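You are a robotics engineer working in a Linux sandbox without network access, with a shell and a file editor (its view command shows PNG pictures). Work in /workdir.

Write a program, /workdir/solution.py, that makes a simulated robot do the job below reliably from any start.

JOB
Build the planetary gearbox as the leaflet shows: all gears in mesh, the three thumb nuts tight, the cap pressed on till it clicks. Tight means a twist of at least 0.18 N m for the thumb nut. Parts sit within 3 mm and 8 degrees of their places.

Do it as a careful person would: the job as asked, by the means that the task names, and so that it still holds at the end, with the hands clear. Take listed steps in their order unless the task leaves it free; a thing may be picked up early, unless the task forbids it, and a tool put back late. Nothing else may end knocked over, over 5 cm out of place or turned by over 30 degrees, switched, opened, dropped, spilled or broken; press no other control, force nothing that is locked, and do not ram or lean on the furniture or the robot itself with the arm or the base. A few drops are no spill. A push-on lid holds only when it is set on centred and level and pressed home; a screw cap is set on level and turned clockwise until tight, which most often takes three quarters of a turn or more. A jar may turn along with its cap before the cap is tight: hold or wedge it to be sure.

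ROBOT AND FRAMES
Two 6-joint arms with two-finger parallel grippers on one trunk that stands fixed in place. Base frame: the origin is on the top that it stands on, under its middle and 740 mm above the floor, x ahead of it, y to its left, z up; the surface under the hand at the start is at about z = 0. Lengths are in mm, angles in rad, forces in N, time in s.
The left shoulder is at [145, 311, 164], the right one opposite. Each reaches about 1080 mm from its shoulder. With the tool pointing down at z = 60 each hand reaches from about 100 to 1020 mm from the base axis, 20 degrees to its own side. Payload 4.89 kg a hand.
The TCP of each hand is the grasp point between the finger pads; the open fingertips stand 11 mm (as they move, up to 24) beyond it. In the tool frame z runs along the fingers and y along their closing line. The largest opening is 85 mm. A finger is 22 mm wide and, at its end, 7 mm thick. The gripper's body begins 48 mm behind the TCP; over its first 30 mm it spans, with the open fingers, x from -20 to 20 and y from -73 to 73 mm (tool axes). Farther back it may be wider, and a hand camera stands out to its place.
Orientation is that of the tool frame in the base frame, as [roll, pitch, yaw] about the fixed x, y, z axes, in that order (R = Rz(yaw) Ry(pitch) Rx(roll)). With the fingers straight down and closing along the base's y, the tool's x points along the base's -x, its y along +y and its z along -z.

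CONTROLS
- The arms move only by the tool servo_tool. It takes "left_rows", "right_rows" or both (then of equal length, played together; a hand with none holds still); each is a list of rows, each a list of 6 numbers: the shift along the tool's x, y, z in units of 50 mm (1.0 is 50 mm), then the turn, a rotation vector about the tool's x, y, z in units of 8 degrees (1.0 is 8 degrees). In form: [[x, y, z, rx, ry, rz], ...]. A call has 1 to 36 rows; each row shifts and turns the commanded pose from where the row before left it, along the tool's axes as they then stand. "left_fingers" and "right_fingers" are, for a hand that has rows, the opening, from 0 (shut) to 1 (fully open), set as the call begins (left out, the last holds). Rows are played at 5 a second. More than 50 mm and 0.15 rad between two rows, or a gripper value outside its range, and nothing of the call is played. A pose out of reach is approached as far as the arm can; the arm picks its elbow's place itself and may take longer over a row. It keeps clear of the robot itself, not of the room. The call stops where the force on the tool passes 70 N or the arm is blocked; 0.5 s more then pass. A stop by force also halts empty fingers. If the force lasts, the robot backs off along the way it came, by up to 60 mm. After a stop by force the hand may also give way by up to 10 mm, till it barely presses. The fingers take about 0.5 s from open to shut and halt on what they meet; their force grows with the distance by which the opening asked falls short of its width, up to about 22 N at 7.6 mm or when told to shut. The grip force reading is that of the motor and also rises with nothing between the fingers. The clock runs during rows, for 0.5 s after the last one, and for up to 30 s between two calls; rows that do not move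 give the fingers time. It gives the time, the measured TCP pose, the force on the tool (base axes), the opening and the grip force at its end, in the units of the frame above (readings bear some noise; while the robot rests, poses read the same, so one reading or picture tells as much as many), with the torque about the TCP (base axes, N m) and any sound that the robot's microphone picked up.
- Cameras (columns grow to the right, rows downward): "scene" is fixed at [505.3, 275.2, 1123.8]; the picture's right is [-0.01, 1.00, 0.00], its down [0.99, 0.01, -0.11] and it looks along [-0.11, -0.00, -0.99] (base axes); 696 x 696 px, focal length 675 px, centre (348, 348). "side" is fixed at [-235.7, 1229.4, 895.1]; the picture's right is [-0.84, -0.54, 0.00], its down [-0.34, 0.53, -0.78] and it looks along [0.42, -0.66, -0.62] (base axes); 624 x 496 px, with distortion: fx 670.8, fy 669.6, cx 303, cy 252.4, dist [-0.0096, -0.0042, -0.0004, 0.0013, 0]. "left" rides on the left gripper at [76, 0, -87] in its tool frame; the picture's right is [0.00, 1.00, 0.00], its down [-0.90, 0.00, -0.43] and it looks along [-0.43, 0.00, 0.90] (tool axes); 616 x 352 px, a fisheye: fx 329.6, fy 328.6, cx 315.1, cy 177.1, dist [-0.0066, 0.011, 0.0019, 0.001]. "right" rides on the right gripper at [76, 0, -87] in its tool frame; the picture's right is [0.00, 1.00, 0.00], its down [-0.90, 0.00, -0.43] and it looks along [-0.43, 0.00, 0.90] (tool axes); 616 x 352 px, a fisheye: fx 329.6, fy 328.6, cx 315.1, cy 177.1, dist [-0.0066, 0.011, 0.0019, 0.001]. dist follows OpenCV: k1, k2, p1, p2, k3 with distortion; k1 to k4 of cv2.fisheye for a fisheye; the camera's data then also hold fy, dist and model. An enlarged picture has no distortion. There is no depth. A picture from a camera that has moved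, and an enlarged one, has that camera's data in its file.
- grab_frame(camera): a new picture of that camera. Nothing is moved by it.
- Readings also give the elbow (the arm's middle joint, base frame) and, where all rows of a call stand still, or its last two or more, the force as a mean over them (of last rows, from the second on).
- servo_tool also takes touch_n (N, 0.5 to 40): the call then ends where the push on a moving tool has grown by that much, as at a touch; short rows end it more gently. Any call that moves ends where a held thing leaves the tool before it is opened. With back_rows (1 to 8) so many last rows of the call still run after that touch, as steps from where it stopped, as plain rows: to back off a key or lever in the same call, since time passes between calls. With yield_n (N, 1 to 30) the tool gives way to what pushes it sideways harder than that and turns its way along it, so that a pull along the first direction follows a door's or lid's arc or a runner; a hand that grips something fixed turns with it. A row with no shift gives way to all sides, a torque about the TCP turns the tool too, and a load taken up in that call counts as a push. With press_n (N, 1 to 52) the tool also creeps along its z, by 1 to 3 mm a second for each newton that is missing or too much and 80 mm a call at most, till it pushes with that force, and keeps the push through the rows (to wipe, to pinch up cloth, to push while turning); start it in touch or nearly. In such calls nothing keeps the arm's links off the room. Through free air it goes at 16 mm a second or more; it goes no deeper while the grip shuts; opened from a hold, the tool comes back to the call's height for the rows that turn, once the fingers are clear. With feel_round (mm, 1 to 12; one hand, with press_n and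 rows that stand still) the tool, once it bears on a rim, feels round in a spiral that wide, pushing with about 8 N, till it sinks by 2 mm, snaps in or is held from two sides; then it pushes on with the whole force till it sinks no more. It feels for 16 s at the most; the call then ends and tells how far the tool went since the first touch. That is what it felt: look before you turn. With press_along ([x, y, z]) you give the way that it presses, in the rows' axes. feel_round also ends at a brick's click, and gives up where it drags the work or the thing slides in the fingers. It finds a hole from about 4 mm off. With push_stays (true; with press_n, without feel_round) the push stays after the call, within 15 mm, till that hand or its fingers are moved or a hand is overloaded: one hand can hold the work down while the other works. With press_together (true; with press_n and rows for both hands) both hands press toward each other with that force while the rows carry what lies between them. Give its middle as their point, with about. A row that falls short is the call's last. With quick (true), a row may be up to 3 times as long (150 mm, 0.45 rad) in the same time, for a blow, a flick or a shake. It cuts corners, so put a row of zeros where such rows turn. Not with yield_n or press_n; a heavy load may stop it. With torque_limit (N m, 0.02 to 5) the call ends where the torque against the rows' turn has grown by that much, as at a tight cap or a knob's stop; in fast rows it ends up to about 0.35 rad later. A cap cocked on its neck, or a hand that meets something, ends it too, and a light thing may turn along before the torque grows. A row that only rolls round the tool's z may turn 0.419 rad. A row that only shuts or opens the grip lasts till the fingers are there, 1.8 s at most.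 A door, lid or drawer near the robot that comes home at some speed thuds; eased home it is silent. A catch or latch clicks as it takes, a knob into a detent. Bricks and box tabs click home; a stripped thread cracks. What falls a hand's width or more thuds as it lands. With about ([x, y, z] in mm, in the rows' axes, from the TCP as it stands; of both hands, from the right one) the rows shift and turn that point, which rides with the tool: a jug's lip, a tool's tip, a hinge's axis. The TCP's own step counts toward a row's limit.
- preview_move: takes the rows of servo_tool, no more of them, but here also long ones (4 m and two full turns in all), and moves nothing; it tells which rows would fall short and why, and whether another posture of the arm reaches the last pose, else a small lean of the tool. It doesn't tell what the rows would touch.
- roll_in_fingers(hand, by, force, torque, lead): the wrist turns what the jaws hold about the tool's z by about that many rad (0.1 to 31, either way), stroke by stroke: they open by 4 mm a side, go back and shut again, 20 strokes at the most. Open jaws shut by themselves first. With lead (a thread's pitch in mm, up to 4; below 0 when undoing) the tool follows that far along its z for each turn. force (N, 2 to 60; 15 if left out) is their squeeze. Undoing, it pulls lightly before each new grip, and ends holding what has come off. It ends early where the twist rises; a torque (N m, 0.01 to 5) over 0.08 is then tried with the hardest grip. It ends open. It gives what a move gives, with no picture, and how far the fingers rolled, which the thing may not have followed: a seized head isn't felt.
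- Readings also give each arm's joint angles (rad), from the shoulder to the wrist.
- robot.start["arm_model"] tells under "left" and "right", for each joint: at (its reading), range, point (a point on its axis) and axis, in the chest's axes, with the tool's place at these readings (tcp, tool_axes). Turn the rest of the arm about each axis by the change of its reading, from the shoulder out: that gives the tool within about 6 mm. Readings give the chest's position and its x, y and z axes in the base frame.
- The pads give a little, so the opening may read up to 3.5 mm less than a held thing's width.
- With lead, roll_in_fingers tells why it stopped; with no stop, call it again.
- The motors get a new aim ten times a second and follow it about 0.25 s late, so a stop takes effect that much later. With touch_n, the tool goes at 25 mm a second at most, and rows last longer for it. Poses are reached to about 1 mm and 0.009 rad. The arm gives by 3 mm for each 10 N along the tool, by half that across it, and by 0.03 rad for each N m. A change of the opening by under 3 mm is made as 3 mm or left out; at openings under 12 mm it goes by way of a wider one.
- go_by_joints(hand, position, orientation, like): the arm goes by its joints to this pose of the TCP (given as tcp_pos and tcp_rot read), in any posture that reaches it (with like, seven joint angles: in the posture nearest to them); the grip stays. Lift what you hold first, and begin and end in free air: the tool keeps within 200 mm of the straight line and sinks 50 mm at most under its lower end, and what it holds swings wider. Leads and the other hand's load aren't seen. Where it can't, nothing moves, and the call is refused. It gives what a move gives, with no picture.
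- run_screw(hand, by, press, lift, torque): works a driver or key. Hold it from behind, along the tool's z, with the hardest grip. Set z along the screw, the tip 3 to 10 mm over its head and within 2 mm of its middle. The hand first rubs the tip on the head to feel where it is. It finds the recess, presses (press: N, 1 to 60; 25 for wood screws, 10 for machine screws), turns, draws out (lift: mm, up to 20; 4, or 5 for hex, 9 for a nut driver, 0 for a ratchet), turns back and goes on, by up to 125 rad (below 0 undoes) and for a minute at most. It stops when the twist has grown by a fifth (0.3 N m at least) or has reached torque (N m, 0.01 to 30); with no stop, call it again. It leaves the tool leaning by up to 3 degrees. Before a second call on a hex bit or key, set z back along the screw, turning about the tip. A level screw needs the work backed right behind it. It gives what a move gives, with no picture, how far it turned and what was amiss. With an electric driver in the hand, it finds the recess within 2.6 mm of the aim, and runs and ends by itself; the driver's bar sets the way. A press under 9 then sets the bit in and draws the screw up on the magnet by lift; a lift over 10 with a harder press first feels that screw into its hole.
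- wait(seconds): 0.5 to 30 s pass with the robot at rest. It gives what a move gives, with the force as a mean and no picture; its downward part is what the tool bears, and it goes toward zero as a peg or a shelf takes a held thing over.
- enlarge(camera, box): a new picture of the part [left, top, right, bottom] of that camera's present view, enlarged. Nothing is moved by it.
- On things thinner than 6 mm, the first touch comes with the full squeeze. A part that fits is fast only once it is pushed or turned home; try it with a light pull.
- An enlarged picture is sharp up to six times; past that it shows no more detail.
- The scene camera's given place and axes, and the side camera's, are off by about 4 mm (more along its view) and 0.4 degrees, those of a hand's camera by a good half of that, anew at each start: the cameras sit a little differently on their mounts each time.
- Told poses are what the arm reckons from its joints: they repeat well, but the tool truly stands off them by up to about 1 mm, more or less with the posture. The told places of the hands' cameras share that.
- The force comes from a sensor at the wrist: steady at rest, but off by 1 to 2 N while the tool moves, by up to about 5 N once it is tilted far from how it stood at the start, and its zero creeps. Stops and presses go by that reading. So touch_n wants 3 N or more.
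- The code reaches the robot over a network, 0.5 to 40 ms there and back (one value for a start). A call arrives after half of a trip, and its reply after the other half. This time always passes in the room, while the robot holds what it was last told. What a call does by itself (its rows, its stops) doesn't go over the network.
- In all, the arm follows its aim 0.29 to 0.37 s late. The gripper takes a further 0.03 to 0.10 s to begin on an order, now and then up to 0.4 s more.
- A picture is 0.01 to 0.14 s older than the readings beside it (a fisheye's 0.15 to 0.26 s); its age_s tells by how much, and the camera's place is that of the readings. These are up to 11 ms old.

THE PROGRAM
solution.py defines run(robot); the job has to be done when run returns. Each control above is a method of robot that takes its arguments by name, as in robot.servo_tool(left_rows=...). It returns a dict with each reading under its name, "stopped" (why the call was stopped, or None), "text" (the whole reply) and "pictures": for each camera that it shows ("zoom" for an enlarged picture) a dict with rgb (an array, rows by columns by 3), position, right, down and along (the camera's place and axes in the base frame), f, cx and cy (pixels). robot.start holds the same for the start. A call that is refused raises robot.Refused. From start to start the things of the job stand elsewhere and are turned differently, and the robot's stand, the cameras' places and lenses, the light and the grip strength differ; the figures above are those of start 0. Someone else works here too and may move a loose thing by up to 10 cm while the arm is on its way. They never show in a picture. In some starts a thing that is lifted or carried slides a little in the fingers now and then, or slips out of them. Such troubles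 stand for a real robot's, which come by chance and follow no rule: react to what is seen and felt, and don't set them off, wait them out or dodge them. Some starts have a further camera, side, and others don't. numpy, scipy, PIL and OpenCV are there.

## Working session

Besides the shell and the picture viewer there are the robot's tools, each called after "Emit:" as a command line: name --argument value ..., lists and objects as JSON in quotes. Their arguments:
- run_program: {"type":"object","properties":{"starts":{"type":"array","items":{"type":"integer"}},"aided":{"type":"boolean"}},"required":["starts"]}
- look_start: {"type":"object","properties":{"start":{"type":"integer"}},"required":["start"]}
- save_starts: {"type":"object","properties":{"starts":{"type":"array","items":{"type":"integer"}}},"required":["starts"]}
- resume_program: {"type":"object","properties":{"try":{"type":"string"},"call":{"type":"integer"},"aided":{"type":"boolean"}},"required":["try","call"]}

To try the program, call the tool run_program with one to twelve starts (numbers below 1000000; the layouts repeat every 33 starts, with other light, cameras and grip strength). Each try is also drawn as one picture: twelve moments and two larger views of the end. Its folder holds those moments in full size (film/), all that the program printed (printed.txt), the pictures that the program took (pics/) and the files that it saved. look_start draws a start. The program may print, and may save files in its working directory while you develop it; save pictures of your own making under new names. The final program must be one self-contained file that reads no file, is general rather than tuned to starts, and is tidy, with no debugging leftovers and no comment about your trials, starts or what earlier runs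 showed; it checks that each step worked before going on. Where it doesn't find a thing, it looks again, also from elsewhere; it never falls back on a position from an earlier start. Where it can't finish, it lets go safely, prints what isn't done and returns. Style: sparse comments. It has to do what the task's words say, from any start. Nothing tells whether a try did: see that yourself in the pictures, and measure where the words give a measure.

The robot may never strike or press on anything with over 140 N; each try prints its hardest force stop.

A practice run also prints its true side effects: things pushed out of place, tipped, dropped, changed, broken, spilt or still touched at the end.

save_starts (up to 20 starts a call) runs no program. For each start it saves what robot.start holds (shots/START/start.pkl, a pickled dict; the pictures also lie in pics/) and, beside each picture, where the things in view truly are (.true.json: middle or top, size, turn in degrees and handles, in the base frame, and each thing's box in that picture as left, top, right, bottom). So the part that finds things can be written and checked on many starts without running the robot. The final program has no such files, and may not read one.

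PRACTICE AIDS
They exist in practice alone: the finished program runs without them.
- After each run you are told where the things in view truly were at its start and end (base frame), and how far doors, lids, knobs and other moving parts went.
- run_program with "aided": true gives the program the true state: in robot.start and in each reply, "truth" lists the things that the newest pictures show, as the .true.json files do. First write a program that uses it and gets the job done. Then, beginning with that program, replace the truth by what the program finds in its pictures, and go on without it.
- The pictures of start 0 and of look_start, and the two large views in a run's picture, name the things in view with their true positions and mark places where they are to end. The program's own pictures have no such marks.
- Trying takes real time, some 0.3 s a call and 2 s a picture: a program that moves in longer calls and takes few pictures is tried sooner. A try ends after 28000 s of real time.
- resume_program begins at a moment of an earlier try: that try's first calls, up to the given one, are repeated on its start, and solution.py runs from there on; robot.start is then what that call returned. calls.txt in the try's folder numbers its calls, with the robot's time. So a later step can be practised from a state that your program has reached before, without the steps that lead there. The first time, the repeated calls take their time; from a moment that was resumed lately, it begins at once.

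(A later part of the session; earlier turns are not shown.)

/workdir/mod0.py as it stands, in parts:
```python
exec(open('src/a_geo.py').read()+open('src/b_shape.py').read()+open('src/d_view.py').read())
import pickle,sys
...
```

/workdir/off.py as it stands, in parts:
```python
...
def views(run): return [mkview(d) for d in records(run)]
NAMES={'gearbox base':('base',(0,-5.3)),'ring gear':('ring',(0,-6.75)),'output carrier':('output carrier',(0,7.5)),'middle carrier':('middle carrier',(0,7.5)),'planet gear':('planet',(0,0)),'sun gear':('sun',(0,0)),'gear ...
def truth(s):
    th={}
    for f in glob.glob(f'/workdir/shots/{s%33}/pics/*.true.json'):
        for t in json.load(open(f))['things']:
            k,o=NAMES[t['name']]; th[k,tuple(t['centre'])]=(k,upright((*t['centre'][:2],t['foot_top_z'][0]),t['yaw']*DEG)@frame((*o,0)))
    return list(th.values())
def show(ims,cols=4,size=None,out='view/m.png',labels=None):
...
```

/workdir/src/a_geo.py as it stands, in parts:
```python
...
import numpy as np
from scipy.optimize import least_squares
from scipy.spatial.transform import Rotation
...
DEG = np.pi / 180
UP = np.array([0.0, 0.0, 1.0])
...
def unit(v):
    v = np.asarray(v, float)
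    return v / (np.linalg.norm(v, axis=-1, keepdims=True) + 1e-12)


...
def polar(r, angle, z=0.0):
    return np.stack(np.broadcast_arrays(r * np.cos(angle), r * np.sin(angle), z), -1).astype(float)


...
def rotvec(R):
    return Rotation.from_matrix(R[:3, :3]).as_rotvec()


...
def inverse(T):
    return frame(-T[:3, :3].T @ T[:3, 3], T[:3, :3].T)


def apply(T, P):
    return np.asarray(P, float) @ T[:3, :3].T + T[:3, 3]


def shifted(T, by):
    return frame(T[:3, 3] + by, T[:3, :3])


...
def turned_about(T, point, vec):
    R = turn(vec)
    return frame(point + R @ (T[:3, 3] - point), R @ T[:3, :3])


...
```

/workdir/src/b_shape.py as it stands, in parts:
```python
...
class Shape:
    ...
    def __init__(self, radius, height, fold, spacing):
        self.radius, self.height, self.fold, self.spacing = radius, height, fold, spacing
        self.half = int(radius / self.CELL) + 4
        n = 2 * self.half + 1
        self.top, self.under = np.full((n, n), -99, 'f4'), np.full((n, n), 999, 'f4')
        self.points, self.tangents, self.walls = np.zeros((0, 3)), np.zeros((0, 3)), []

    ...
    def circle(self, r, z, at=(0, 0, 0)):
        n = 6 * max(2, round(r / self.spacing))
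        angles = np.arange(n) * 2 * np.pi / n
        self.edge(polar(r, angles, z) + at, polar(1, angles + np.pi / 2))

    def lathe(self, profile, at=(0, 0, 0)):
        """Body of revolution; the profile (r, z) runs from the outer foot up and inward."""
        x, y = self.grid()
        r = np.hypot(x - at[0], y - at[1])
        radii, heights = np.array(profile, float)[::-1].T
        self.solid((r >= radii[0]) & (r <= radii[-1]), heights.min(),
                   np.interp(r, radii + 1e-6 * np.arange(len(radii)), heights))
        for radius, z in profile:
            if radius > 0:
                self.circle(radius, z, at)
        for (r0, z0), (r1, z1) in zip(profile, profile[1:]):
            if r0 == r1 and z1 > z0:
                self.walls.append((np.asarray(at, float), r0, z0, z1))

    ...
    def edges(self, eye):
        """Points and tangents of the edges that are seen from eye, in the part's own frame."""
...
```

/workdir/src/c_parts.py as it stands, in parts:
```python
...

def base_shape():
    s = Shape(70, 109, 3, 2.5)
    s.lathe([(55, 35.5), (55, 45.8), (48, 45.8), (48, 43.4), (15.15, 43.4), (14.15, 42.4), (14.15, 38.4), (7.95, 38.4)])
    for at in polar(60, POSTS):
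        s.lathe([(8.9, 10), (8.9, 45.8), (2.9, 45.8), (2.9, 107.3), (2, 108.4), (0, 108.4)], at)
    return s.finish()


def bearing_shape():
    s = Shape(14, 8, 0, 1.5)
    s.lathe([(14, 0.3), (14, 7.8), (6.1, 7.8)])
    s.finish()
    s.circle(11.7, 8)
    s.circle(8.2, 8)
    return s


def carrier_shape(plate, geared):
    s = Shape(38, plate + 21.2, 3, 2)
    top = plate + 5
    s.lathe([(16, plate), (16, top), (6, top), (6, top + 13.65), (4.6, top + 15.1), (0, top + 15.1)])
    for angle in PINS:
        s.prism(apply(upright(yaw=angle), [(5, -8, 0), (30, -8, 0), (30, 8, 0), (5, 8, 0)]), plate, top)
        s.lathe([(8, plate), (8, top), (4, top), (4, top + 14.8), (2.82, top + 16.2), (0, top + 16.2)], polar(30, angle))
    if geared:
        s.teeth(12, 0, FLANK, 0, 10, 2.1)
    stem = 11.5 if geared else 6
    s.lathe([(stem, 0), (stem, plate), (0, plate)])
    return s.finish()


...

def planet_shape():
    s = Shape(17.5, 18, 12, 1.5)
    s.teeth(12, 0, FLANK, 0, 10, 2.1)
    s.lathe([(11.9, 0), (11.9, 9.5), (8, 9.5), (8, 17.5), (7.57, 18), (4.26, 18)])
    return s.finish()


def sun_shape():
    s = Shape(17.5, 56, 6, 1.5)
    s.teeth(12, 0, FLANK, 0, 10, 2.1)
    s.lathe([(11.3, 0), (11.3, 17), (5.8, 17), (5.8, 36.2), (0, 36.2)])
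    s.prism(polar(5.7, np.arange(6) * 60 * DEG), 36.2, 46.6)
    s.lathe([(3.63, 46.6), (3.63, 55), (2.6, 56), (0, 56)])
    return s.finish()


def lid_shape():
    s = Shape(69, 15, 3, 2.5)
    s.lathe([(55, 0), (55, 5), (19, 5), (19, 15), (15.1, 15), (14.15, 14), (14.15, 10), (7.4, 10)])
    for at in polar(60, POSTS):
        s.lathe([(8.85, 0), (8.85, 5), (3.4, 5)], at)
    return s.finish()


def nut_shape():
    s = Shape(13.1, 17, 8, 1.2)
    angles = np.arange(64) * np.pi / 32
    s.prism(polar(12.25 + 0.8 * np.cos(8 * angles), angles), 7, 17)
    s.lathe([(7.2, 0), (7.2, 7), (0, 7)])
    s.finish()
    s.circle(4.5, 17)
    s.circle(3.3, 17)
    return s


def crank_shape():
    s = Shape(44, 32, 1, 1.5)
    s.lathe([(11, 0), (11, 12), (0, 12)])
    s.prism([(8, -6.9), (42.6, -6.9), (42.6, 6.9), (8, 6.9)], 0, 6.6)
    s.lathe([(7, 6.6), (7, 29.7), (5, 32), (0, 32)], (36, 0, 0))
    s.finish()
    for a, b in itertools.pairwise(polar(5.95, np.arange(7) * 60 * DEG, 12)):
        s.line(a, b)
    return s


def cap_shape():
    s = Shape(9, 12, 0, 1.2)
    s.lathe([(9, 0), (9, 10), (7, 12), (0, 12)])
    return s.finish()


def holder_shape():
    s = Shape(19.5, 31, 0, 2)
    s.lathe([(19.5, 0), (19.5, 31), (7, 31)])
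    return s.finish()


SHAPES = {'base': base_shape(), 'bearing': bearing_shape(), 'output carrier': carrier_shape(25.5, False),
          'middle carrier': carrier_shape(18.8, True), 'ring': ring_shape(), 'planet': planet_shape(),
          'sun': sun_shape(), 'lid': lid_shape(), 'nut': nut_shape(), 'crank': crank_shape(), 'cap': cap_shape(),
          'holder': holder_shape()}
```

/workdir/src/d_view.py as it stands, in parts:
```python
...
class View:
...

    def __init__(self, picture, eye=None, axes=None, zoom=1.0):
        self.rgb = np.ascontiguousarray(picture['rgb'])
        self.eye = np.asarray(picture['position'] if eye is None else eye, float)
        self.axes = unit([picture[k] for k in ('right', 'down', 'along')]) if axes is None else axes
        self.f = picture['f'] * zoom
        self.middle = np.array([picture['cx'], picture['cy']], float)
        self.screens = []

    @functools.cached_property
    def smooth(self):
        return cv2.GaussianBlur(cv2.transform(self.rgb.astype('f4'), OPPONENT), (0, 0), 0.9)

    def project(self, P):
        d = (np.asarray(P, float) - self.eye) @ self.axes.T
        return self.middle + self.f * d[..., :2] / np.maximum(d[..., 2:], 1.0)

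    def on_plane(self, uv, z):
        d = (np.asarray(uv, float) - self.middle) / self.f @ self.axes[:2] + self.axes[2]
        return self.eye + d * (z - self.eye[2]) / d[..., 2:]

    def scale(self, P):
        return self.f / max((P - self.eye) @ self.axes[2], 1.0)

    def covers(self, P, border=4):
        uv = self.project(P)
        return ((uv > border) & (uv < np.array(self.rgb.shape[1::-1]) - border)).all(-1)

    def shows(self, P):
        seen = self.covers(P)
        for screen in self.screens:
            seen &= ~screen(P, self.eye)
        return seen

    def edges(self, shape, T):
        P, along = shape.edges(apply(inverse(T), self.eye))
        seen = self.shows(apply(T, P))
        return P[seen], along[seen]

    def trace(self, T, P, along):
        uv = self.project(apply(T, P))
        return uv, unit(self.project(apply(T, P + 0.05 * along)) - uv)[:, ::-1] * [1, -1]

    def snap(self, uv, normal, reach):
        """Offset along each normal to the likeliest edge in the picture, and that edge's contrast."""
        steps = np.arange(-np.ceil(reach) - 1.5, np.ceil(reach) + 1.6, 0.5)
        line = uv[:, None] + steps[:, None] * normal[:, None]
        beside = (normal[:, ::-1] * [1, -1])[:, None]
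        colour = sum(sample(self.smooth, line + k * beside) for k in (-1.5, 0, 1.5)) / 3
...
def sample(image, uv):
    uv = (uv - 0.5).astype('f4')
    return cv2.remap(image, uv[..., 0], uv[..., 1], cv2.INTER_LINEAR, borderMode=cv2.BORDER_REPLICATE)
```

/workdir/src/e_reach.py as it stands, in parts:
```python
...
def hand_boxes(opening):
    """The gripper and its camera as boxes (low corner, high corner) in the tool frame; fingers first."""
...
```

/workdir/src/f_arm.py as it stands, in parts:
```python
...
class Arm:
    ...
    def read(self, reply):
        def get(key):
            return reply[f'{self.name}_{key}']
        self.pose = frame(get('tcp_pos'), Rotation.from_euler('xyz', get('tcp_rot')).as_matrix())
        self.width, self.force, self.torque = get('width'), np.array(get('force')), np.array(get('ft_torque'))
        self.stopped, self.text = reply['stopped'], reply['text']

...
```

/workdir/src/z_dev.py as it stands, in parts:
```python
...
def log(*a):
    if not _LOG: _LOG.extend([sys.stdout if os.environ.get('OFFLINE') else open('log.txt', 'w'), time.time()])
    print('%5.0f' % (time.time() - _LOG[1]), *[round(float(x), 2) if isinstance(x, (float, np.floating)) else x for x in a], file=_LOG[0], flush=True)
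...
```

View /workdir/view/m.png

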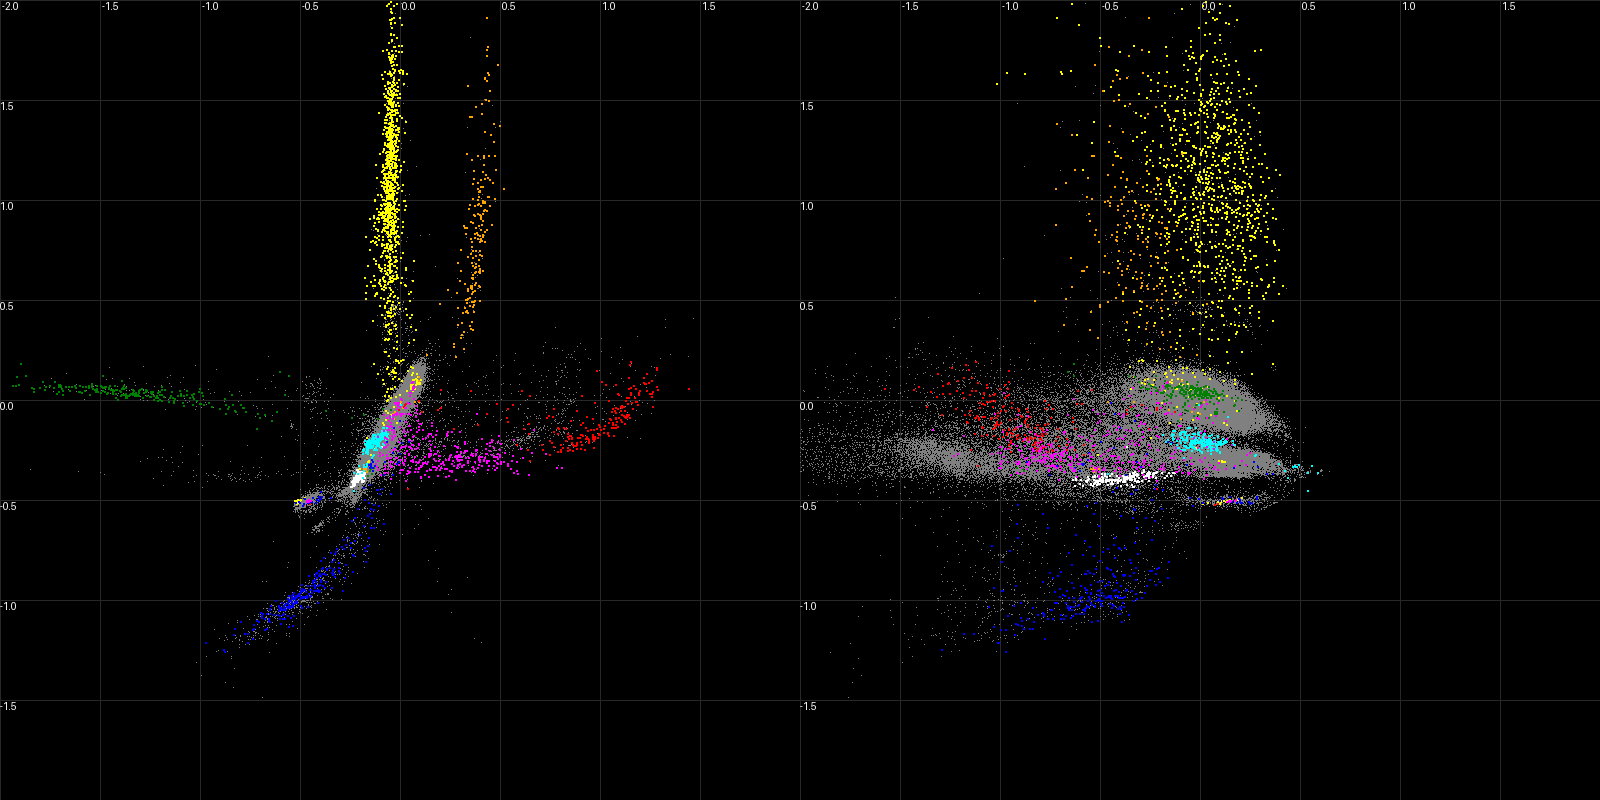

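```bash
cd /workdir && python3 - <<'EOF'
s=open('src/d_view.py').read()
s=s.replace("""    def __init__(self, picture, eye=None, axes=None, zoom=1.0):""","""    def __init__(self, picture, eye=None, axes=None):""").replace("picture['f'] * zoom","picture['f']")
s=s.replace("        self.screens = []\n","        self.screens, self.tool, self.wood = [], None, None\n")
s=s.replace("""    def project(self, P):""",'''    @functools.cached_property
    def hues(self):
        r, g, b = np.moveaxis(np.log(cv2.GaussianBlur(self.rgb.astype('f4'), (0, 0), 0.8) + 8), 2, 0)
        return np.dstack([r - g, g - b, g])

    def wood_hue(self):
        spots = np.mgrid[100:560:10, -600:600:10, 0:1].reshape(3, -1).T
        hues = sample(self.hues, self.project(spots[self.shows(spots)])[None])[0]
        return np.median(hues[hues[:, 1] >= np.percentile(hues[:, 1], 85) - 0.22], 0)

    @functools.cached_property
    def colours(self):
        """Masks of the colours, judged against the wood of the bench."""
        u, v, light = np.moveaxis(self.hues - self.wood, 2, 0)
        masks = {'yellow': (v > 0.4) & (u < 0.15) & (u > -0.35), 'orange': (v > 0.3) & (u > 0.22) & (v > 0.7 * u),
                 'green': (u < -0.45) & (v > -0.25), 'blue': (v < -0.62) & (u < 0),
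                 'red': (u - 0.55 * v > 0.2) & (v < 0.7 * u)}
        plain = ~np.logical_or.reduce(list(masks.values()))
        dull = plain & ((v < -0.2) | (light < -0.8))
        return {**masks, 'dull': dull, 'grey': dull & (light < -0.15), 'white': dull & (light > -0.3),
                'wood': plain & ~dull}

    def share(self, colour, P):
        """How many of the points in view have this colour."""
        P = P[self.shows(P)]
        return float(self.mask_at(self.colours[colour], P).mean()) if len(P) else 0.0

    def mask_at(self, mask, P):
        u, v = np.moveaxis(self.project(P).clip(0, np.array(mask.shape[::-1]) - 1).astype(int), -1, 0)
        return mask[v, u]

    def project(self, P):''')
s+='''

def fit(shape, view, T, spread, axes=np.eye(3), reaches=(1.6, 1.0, 0.6, 0.4, 0.3), prior=None, pivot=(0, 0, 0)):
    """Moves a pose until the shape's edges lie on the picture's; gives it and the share of edges that do.

    spread tells how far the pose may be from prior: mm along the axes, then degrees about them.
    """
    prior = T if prior is None else prior
    spread = np.asarray(spread, float) * [1, 1, 1, DEG, DEG, DEG]
    for step, reach in enumerate(reaches):
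        if step in (0, len(reaches) - 2):
            P, along = view.edges(shape, T)
        if len(P) < 12:
            return T, 0.0
        centre = apply(T, pivot)
        scale = view.scale(centre)
        pixels = max(reach * scale, 1.2 + 2.5 * reach)
        uv, normal = view.trace(T, P, along)
        offset, contrast = view.snap(uv, normal, pixels)
        strength = contrast ** 2 / (contrast ** 2 + 6)
        weight = strength / (1 + (2.5 * offset / pixels) ** 2) * 60 / len(P) / max(0.1 * scale, 0.5) ** 2
        world = apply(T, P)
        slant = ((uv - view.middle) * normal).sum(1, keepdims=True) / view.f
        pull = (normal @ view.axes[:2] - slant * view.axes[2]) * view.f / ((world - view.eye) @ view.axes[2:].T)
        J = np.hstack([pull @ axes, np.cross(world - centre, pull) @ axes]) * spread
        away = np.r_[(centre - apply(prior, pivot)) @ axes, rotvec(T[:3, :3] @ prior[:3, :3].T) @ axes]
        away = np.divide(away, spread, out=np.zeros(6), where=spread > 0)
        change = spread * np.linalg.solve(J.T @ (J * weight[:, None]) + np.eye(6), J.T @ (weight * offset) - away)
        T = shifted(turned_about(T, centre, axes @ change[3:]), axes @ change[:3])
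    return T, agreement(view, *view.trace(T, P, along), max(0.3 * scale, 1.0))


def agreement(view, uv, normal, slack):
    """From 0 for chance to 1 where a clear edge runs the right way through every point."""
    spots = uv[:, None] + np.linspace(-slack, slack, 3)[:, None] * normal[:, None]
    return float((sample(view.grain, spots).mean(1) * doubled(normal)).sum(1).mean())


def doubled(normal):
    return np.stack([normal[:, 0] ** 2 - normal[:, 1] ** 2, 2 * normal[:, 0] * normal[:, 1]], 1)


def grain_of(image):
    """The direction of the edges at each pixel, as a vector of twice the angle that fades with contrast."""
    gx, gy = (cv2.Sobel(image, cv2.CV_32F, *d, scale=1 / 4) for d in ((1, 0), (0, 1)))
    xx, yy, xy = (gx * gx).sum(2), (gy * gy).sum(2), (gx * gy).sum(2)
    return np.dstack([xx - yy, 2 * xy]) / (xx + yy + 1.5 * np.median(xx + yy) + 2)[..., None]


def search(shape, view, poses, span, coloured=True):
    """Slides each pose level by up to span; gives the best match of each, best first, as (score, pose)."""
    scale = view.scale(poses[0][:3, 3])
    shrink = min(1.0, 6.5 / np.sqrt(shape.radius) / scale)

    def small(image):
        return cv2.resize(image.astype('f4'), None, fx=shrink, fy=shrink, interpolation=cv2.INTER_AREA)
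    marks = shape.marks if coloured else []
    layers = np.dstack([grain_of(small(view.smooth)), *(small(view.colours[colour]) for colour, _ in marks)])
    slide, half = int(span * scale * shrink) + 1, int(np.hypot(shape.radius, shape.height) * scale * shrink * 1.2)
    layers, found = cv2.GaussianBlur(layers, (0, 0), 0.6), []
    for T in poses:
        P, along = view.edges(shape, T)
        centre = apply(T, UP * shape.height / 2)
        corner = np.floor(view.project(centre) * shrink).astype(int) - half
        template = np.zeros((2 * half + 1, 2 * half + 1, layers.shape[2]), 'f4')

        def stamp(uv, layer, values):
            u, v = (np.floor(uv * shrink).astype(int) - corner).clip(0, 2 * half).T
            np.add.at(template[..., layer], (v, u), values)
        uv, normal = view.trace(T, P, along)
        stamp(uv, slice(2), doubled(normal) / max(len(P), 20))
        for k, (_, spots) in enumerate(marks):
            stamp(view.project(apply(T, spots)), 2 + k, 0.3 / len(spots) / len(marks))
        window = cv2.warpAffine(layers, np.c_[np.eye(2), slide - corner], (2 * (half + slide) + 1,) * 2)
        _, score, _, at = cv2.minMaxLoc(cv2.matchTemplate(window, template, cv2.TM_CCORR))
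        moved = view.on_plane(view.project(centre) + (np.array(at) - slide) / shrink, centre[2])
        found.append((score, shifted(T, moved - centre)))
    return sorted(found, key=lambda match: -match[0])
'''
s=s.replace('''    @functools.cached_property
    def hues(self):''','''    @functools.cached_property
    def grain(self):
        return grain_of(cv2.GaussianBlur(self.smooth, (0, 0), 0.8))

    @functools.cached_property
    def hues(self):''')
open('src/d_view.py','w').write(s)
s=open('src/b_shape.py').read()
s=s.replace("self.points, self.tangents, self.walls = np.zeros((0, 3)), np.zeros((0, 3)), []","self.points, self.tangents, self.walls, self.marks = np.zeros((0, 3)), np.zeros((0, 3)), [], []")
s=s.replace("    def lathe(",'''    def mark(self, colour, r, z, at=(0, 0, 0)):
        self.marks.append((colour, polar(r, np.arange(24) * 15 * DEG, z) + at))
        return self

    def lathe(''')
open('src/b_shape.py','w').write(s)
s=open('src/c_parts.py').read()
import re
def mk(fn,txt):
    global s
    i=s.index('def '+fn); j=s.index('    return s',i); k=s.index('\n',j); s=s[:k]+txt+s[k:]
mk('base_shape',".mark('dull', 51.5, 45.8)"); mk('bearing_shape',".mark('red', 10, 8)"); mk('carrier_shape',".mark('green' if geared else 'red', 12, top)")
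mk('ring_shape',".mark('blue', 51.5, 23.6)"); mk('planet_shape',".mark('yellow', 9.5, 9.5)"); mk('sun_shape',".mark('orange', 8.5, 17)"); mk('lid_shape',".mark('dull', 17, 15)")
mk('nut_shape',".mark('grey', 8.5, 17)"); mk('crank_shape',".mark('grey', 8.5, 12).mark('red', 3, 30, (36, 0, 0))"); mk('cap_shape',".mark('white', 4.5, 12)"); mk('holder_shape',".mark('dull', 13, 31)")
open('src/c_parts.py','w').write(s)
EOF
cat > src/g_bench.py <<'EOF'


# ---------------------------------------------------------------- finding things on the bench

# colour, inner and outer radius, height of the patch, and the things that look so from afar
PATCHES = [('blue', 44, 56, 15, ['ring']), ('yellow', 0, 14, 9, ['planet']), ('orange', 0, 14, 14, ['sun']),
           ('green', 0, 24, 24, ['middle carrier']), ('red', 0, 24, 30, ['output carrier']),
           ('grey', 0, 53, 43, ['base']), ('red', 0, 10, 14, ['bearing', 'crank']),
           ('grey', 0, 19, 16, ['lid', 'holder']), ('grey', 0, 12, 12, ['nut', 'bearing']),
           ('white', 0, 8.5, 9, ['cap']), ('dull', 0, 50, 5, ['lid', 'base'])]


def patches(view):
    """Places on the bench that may show a part, as (point, radius, names)."""
    cell, span = 2.0, min(1.15 * view.eye[2], 1000)
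    x, y = (np.arange(max(low, c - span), min(high, c + span), cell)
            for c, low, high in zip(view.eye, (-130, -1000), (850, 1000)))
    ground = np.stack(np.meshgrid(x, y, [10.0], indexing='ij'), -1)[:, :, 0]
    covered = view.covers(ground)
    maps = {colour: (view.mask_at(mask, ground) & covered).astype('f4') for colour, mask in view.colours.items()}
    for colour, inner, outer, height, names in PATCHES:
        n = int((outer + 22) / cell)
        r = np.hypot(*np.mgrid[-n:n + 1, -n:n + 1]) * cell

        def mean(of, low, high):
            zone = (r >= low) & (r <= high)
            return cv2.filter2D(maps[of], -1, (zone / zone.sum()).astype('f4'), borderType=cv2.BORDER_CONSTANT)
        score = mean(colour, inner, outer) - mean(colour, outer + 4, outer + 12)
        peak = (score == cv2.dilate(score, np.ones((int(outer) | 1,) * 2))) & (score > 0.33)
        peak &= mean('wood', outer + 10, outer + 22) > 0.4
        for i, j in sorted(np.argwhere(peak), key=lambda ij: -score[tuple(ij)]):
            yield view.on_plane(view.project(ground[i, j]), height), outer, names


class Clutter:
    """The room that stands and racks may fill: whatever no picture has seen through."""
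    CELL = 14.0

    def __init__(self):
        self.places = np.moveaxis(np.mgrid[170:860:self.CELL, -1050:1050:self.CELL, 0:281:self.CELL], 0, -1)
        self.filled = np.ones(self.places.shape[:3], bool)
        self.distance = np.zeros(self.filled.shape)

    def carve(self, view, border=4):
        solid = cv2.morphologyEx((~view.colours['wood']).astype('u1'), cv2.MORPH_OPEN, np.ones((3, 3)))
        blocked = np.zeros_like(solid)
        for outline in cv2.findContours(solid, cv2.RETR_LIST, cv2.CHAIN_APPROX_SIMPLE)[0]:
            if np.ptp(view.on_plane(outline[:, 0], 20), axis=0).max() < 190:
                hole = cv2.contourArea(outline, True) > 0
                cv2.drawContours(blocked if hole else solid, [outline], 0, int(hole), -1)
        self.filled &= ~(view.covers(self.places, border) & ~view.mask_at(solid > 0, self.places))
EOF
cat > t.py <<'EOF'
from off import *
ims=[]
COL={'wood':(90,60,30),'dull':(150,150,150),'grey':(70,70,90),'white':(255,255,255),'yellow':(255,255,0),'orange':(255,140,0),'red':(255,0,0),'green':(0,200,0),'blue':(0,0,255)}
for s,ks in ((26,(2,3,6,7)),(5,(0,2,4,8)),(29,(0,2,3,8))):
    V=views(f'010_start{s}')
    for k in ks:
        v=V[k]; v.wood=v.wood_hue(); im=np.zeros_like(v.rgb)
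        for c in COL: im[v.colours[c]]=COL[c]
        t=time.time()
        for p,r,n in patches(v):
            u=v.project(p).astype(int); cv2.circle(im,tuple(map(int,u)),int((r+5)*v.scale(p)),(0,255,255),1); cv2.putText(im,n[0][:4],(int(u[0])+12,int(u[1]+r-12)),0,.45,(0,255,255))
        print(round(time.time()-t,2),end=' ')
        ims.append(im)
show(ims,4,480)
EOF
python3 t.py
```

```text
0.38 0.43 0.38 0.43 0.66 0.36 0.4 0.4 0.67 0.35 0.41 0.39 
```

View /workdir/view/m.png

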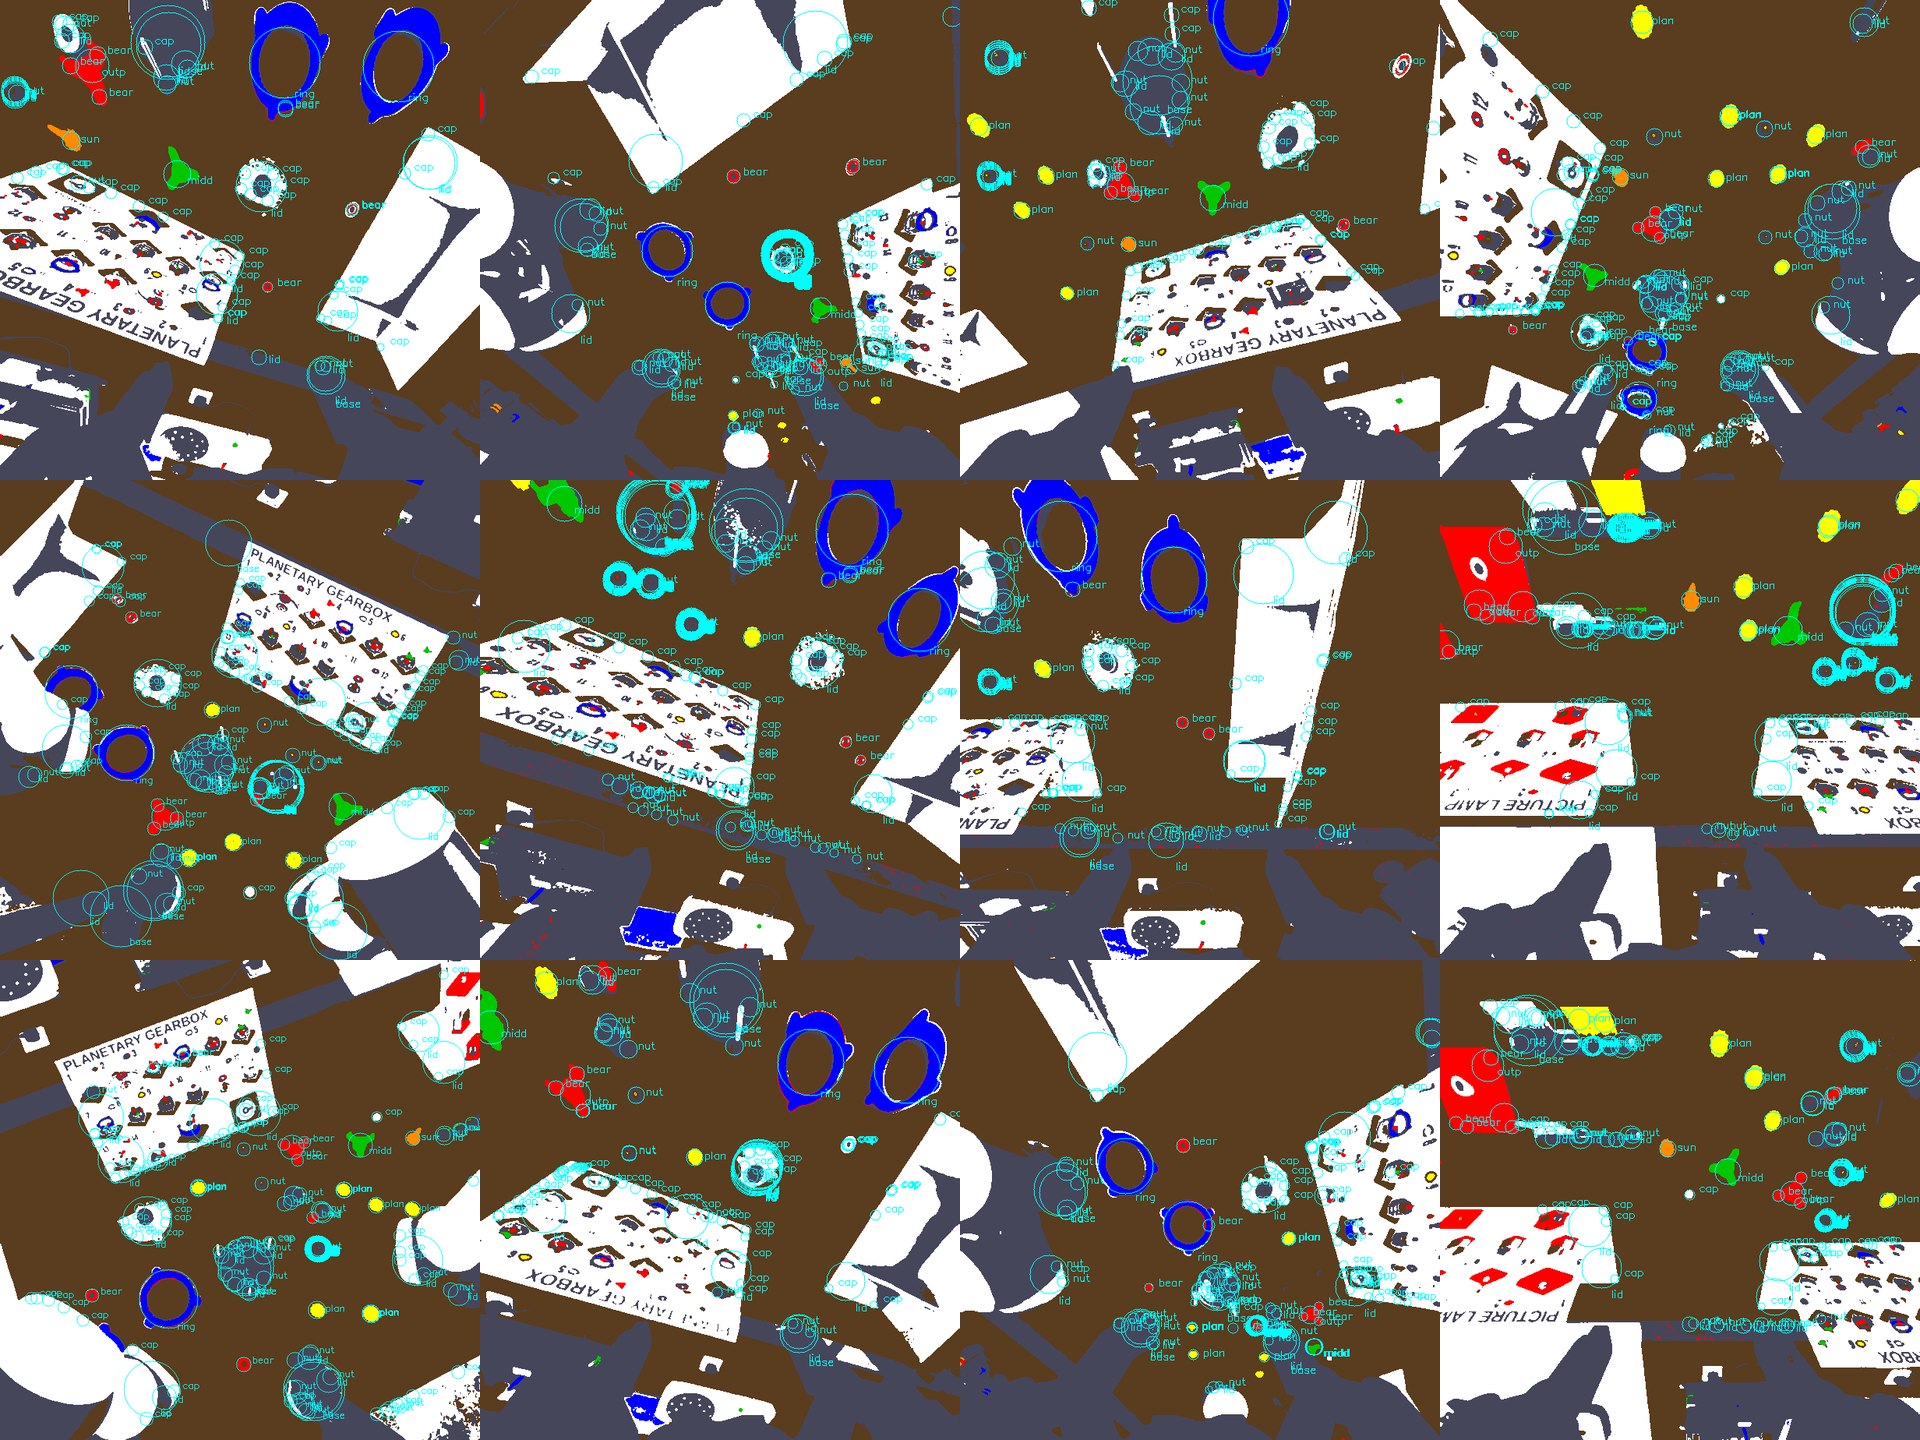

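```bash
cd /workdir && cat > src/g_bench.py <<'EOF'


# ---------------------------------------------------------------- finding things on the bench

# colour, least and greatest area, and the things that may look so from afar
PATCHES = [('blue', 5000, 32000, ['ring']), ('yellow', 400, 2400, ['planet']), ('orange', 350, 2200, ['sun']),
           ('green', 900, 4500, ['middle carrier']), ('red', 900, 4500, ['output carrier']),
           ('dull', 5000, 22000, ['base', 'lid']), ('red', 100, 900, ['bearing', 'crank']),
           ('grey', 900, 5000, ['lid', 'holder']), ('grey', 300, 1300, ['nut', 'bearing']),
           ('white', 140, 650, ['cap'])]


def outlines(mask, mode=cv2.RETR_EXTERNAL):
    return [c[:, 0] for c in cv2.findContours(mask.astype('u1'), mode, cv2.CHAIN_APPROX_NONE)[0] if len(c) > 7]


def patches(view):
    """Places on the bench that may show a part, as (point, radius, names)."""
    for colour, least, most, names in PATCHES:
        height = 0.5 * min(SHAPES[names[0]].height, 80)
        for outline in outlines(view.colours[colour]):
            rim = view.on_plane(outline + 0.5 + 0.5 * unit(outline - outline.mean(0)), height)
            (x, y), radius = cv2.minEnclosingCircle(rim[:, :2].astype('f4'))
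            point, area = np.array([x, y, height]), cv2.contourArea(rim[:, :2].astype('f4'))
            if not (least < area < most and radius ** 2 < 1.3 * area and view.shows(rim).all()):
                continue
            around = point + polar(radius + 10, np.arange(36) * 10 * DEG)
            if -110 < x < 800 and unit(view.eye - point)[2] > 0.62 and view.share('wood', around) > 0.45:
                yield point, radius, names


class Clutter:
    """The room that stands and racks may fill: whatever no picture has seen through."""
    CELL = 14.0

    def __init__(self):
        self.places = np.moveaxis(np.mgrid[200:850:self.CELL, -1050:1050:self.CELL, 0:281:self.CELL], 0, -1)
        self.filled = np.ones(self.places.shape[:3], bool)
        self.balls = np.zeros((0, 4))

    def carve(self, view):
        other = cv2.morphologyEx((~view.colours['wood']).astype('u1'), cv2.MORPH_OPEN, np.ones((3, 3)))
        large = np.zeros_like(other)
        for outline in sorted(outlines(other, cv2.RETR_LIST), key=cv2.contourArea, reverse=True):
            if np.ptp(view.on_plane(outline, 20), axis=0).max() > 190:
                cv2.fillPoly(large, [outline], int(cv2.contourArea(outline, True) < 0))
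        self.filled &= ~view.covers(self.places) | view.mask_at(large > 0, self.places)
        standing = ndimage.binary_dilation(ndimage.binary_opening(self.filled[..., 0], np.ones((2, 2))), iterations=2)
        solid = self.filled & standing[..., None]
        skin = self.places[solid & ~ndimage.binary_erosion(solid, border_value=0)]
        self.balls = np.c_[skin, np.full(len(skin), self.CELL / 2)]
EOF
sed -i 's/^from scipy.optimize import/from scipy import ndimage\nfrom scipy.optimize import/' src/a_geo.py
cat > t.py <<'EOF'
from off import *
ims=[]
for s in (0,5,6,8,10,22,26,29):
    V=views(f'010_start{s}'); C=Clutter(); P=[]
    t=time.time()
    for v in V:
        if v.tool is not None: v.screens.append(functools.partial(boxes_hide, hand_boxes(85), inverse(v.tool)))
        v.wood=v.wood_hue(); C.carve(v); P+=list(patches(v))
    print(s,time.time()-t,len(C.balls),len(P))
    im=Image.new('RGB',(840,400)); d=ImageDraw.Draw(im); uv=lambda p:np.array([(1050-p[1])/2.5,(880-p[0])/2.5])
    for b in C.balls[np.argsort(C.balls[:,2])]: d.rectangle([*(uv(b)-3),*(uv(b)+3)],fill=(int(60+b[2]*.69),int(b[2]*.9),int(b[2]*.9)))
    for k,T in truth(s): d.ellipse([*(uv(T[:3,3])-3),*(uv(T[:3,3])+3)],fill='lime')
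    for p,r,n in P: d.ellipse([*(uv(p)-r/2.5),*(uv(p)+r/2.5)],outline={'nut':'cyan','cap':'white','bearing':'magenta','lid':'gray','base':'gray'}.get(n[0],'yellow'))
    ims.append(im)
show(ims,2,labels=(0,5,6,8,10,22,26,29))
EOF
python3 t.py
```

```text
0 3.3139922618865967 15543 123
5 2.634702444076538 11568 112
6 3.6618103981018066 10054 123
8 2.7261242866516113 12242 106
10 3.1783287525177 16953 121
22 1.8753433227539062 13473 112
26 1.6987428665161133 7911 115
29 2.185152053833008 10266 125
```

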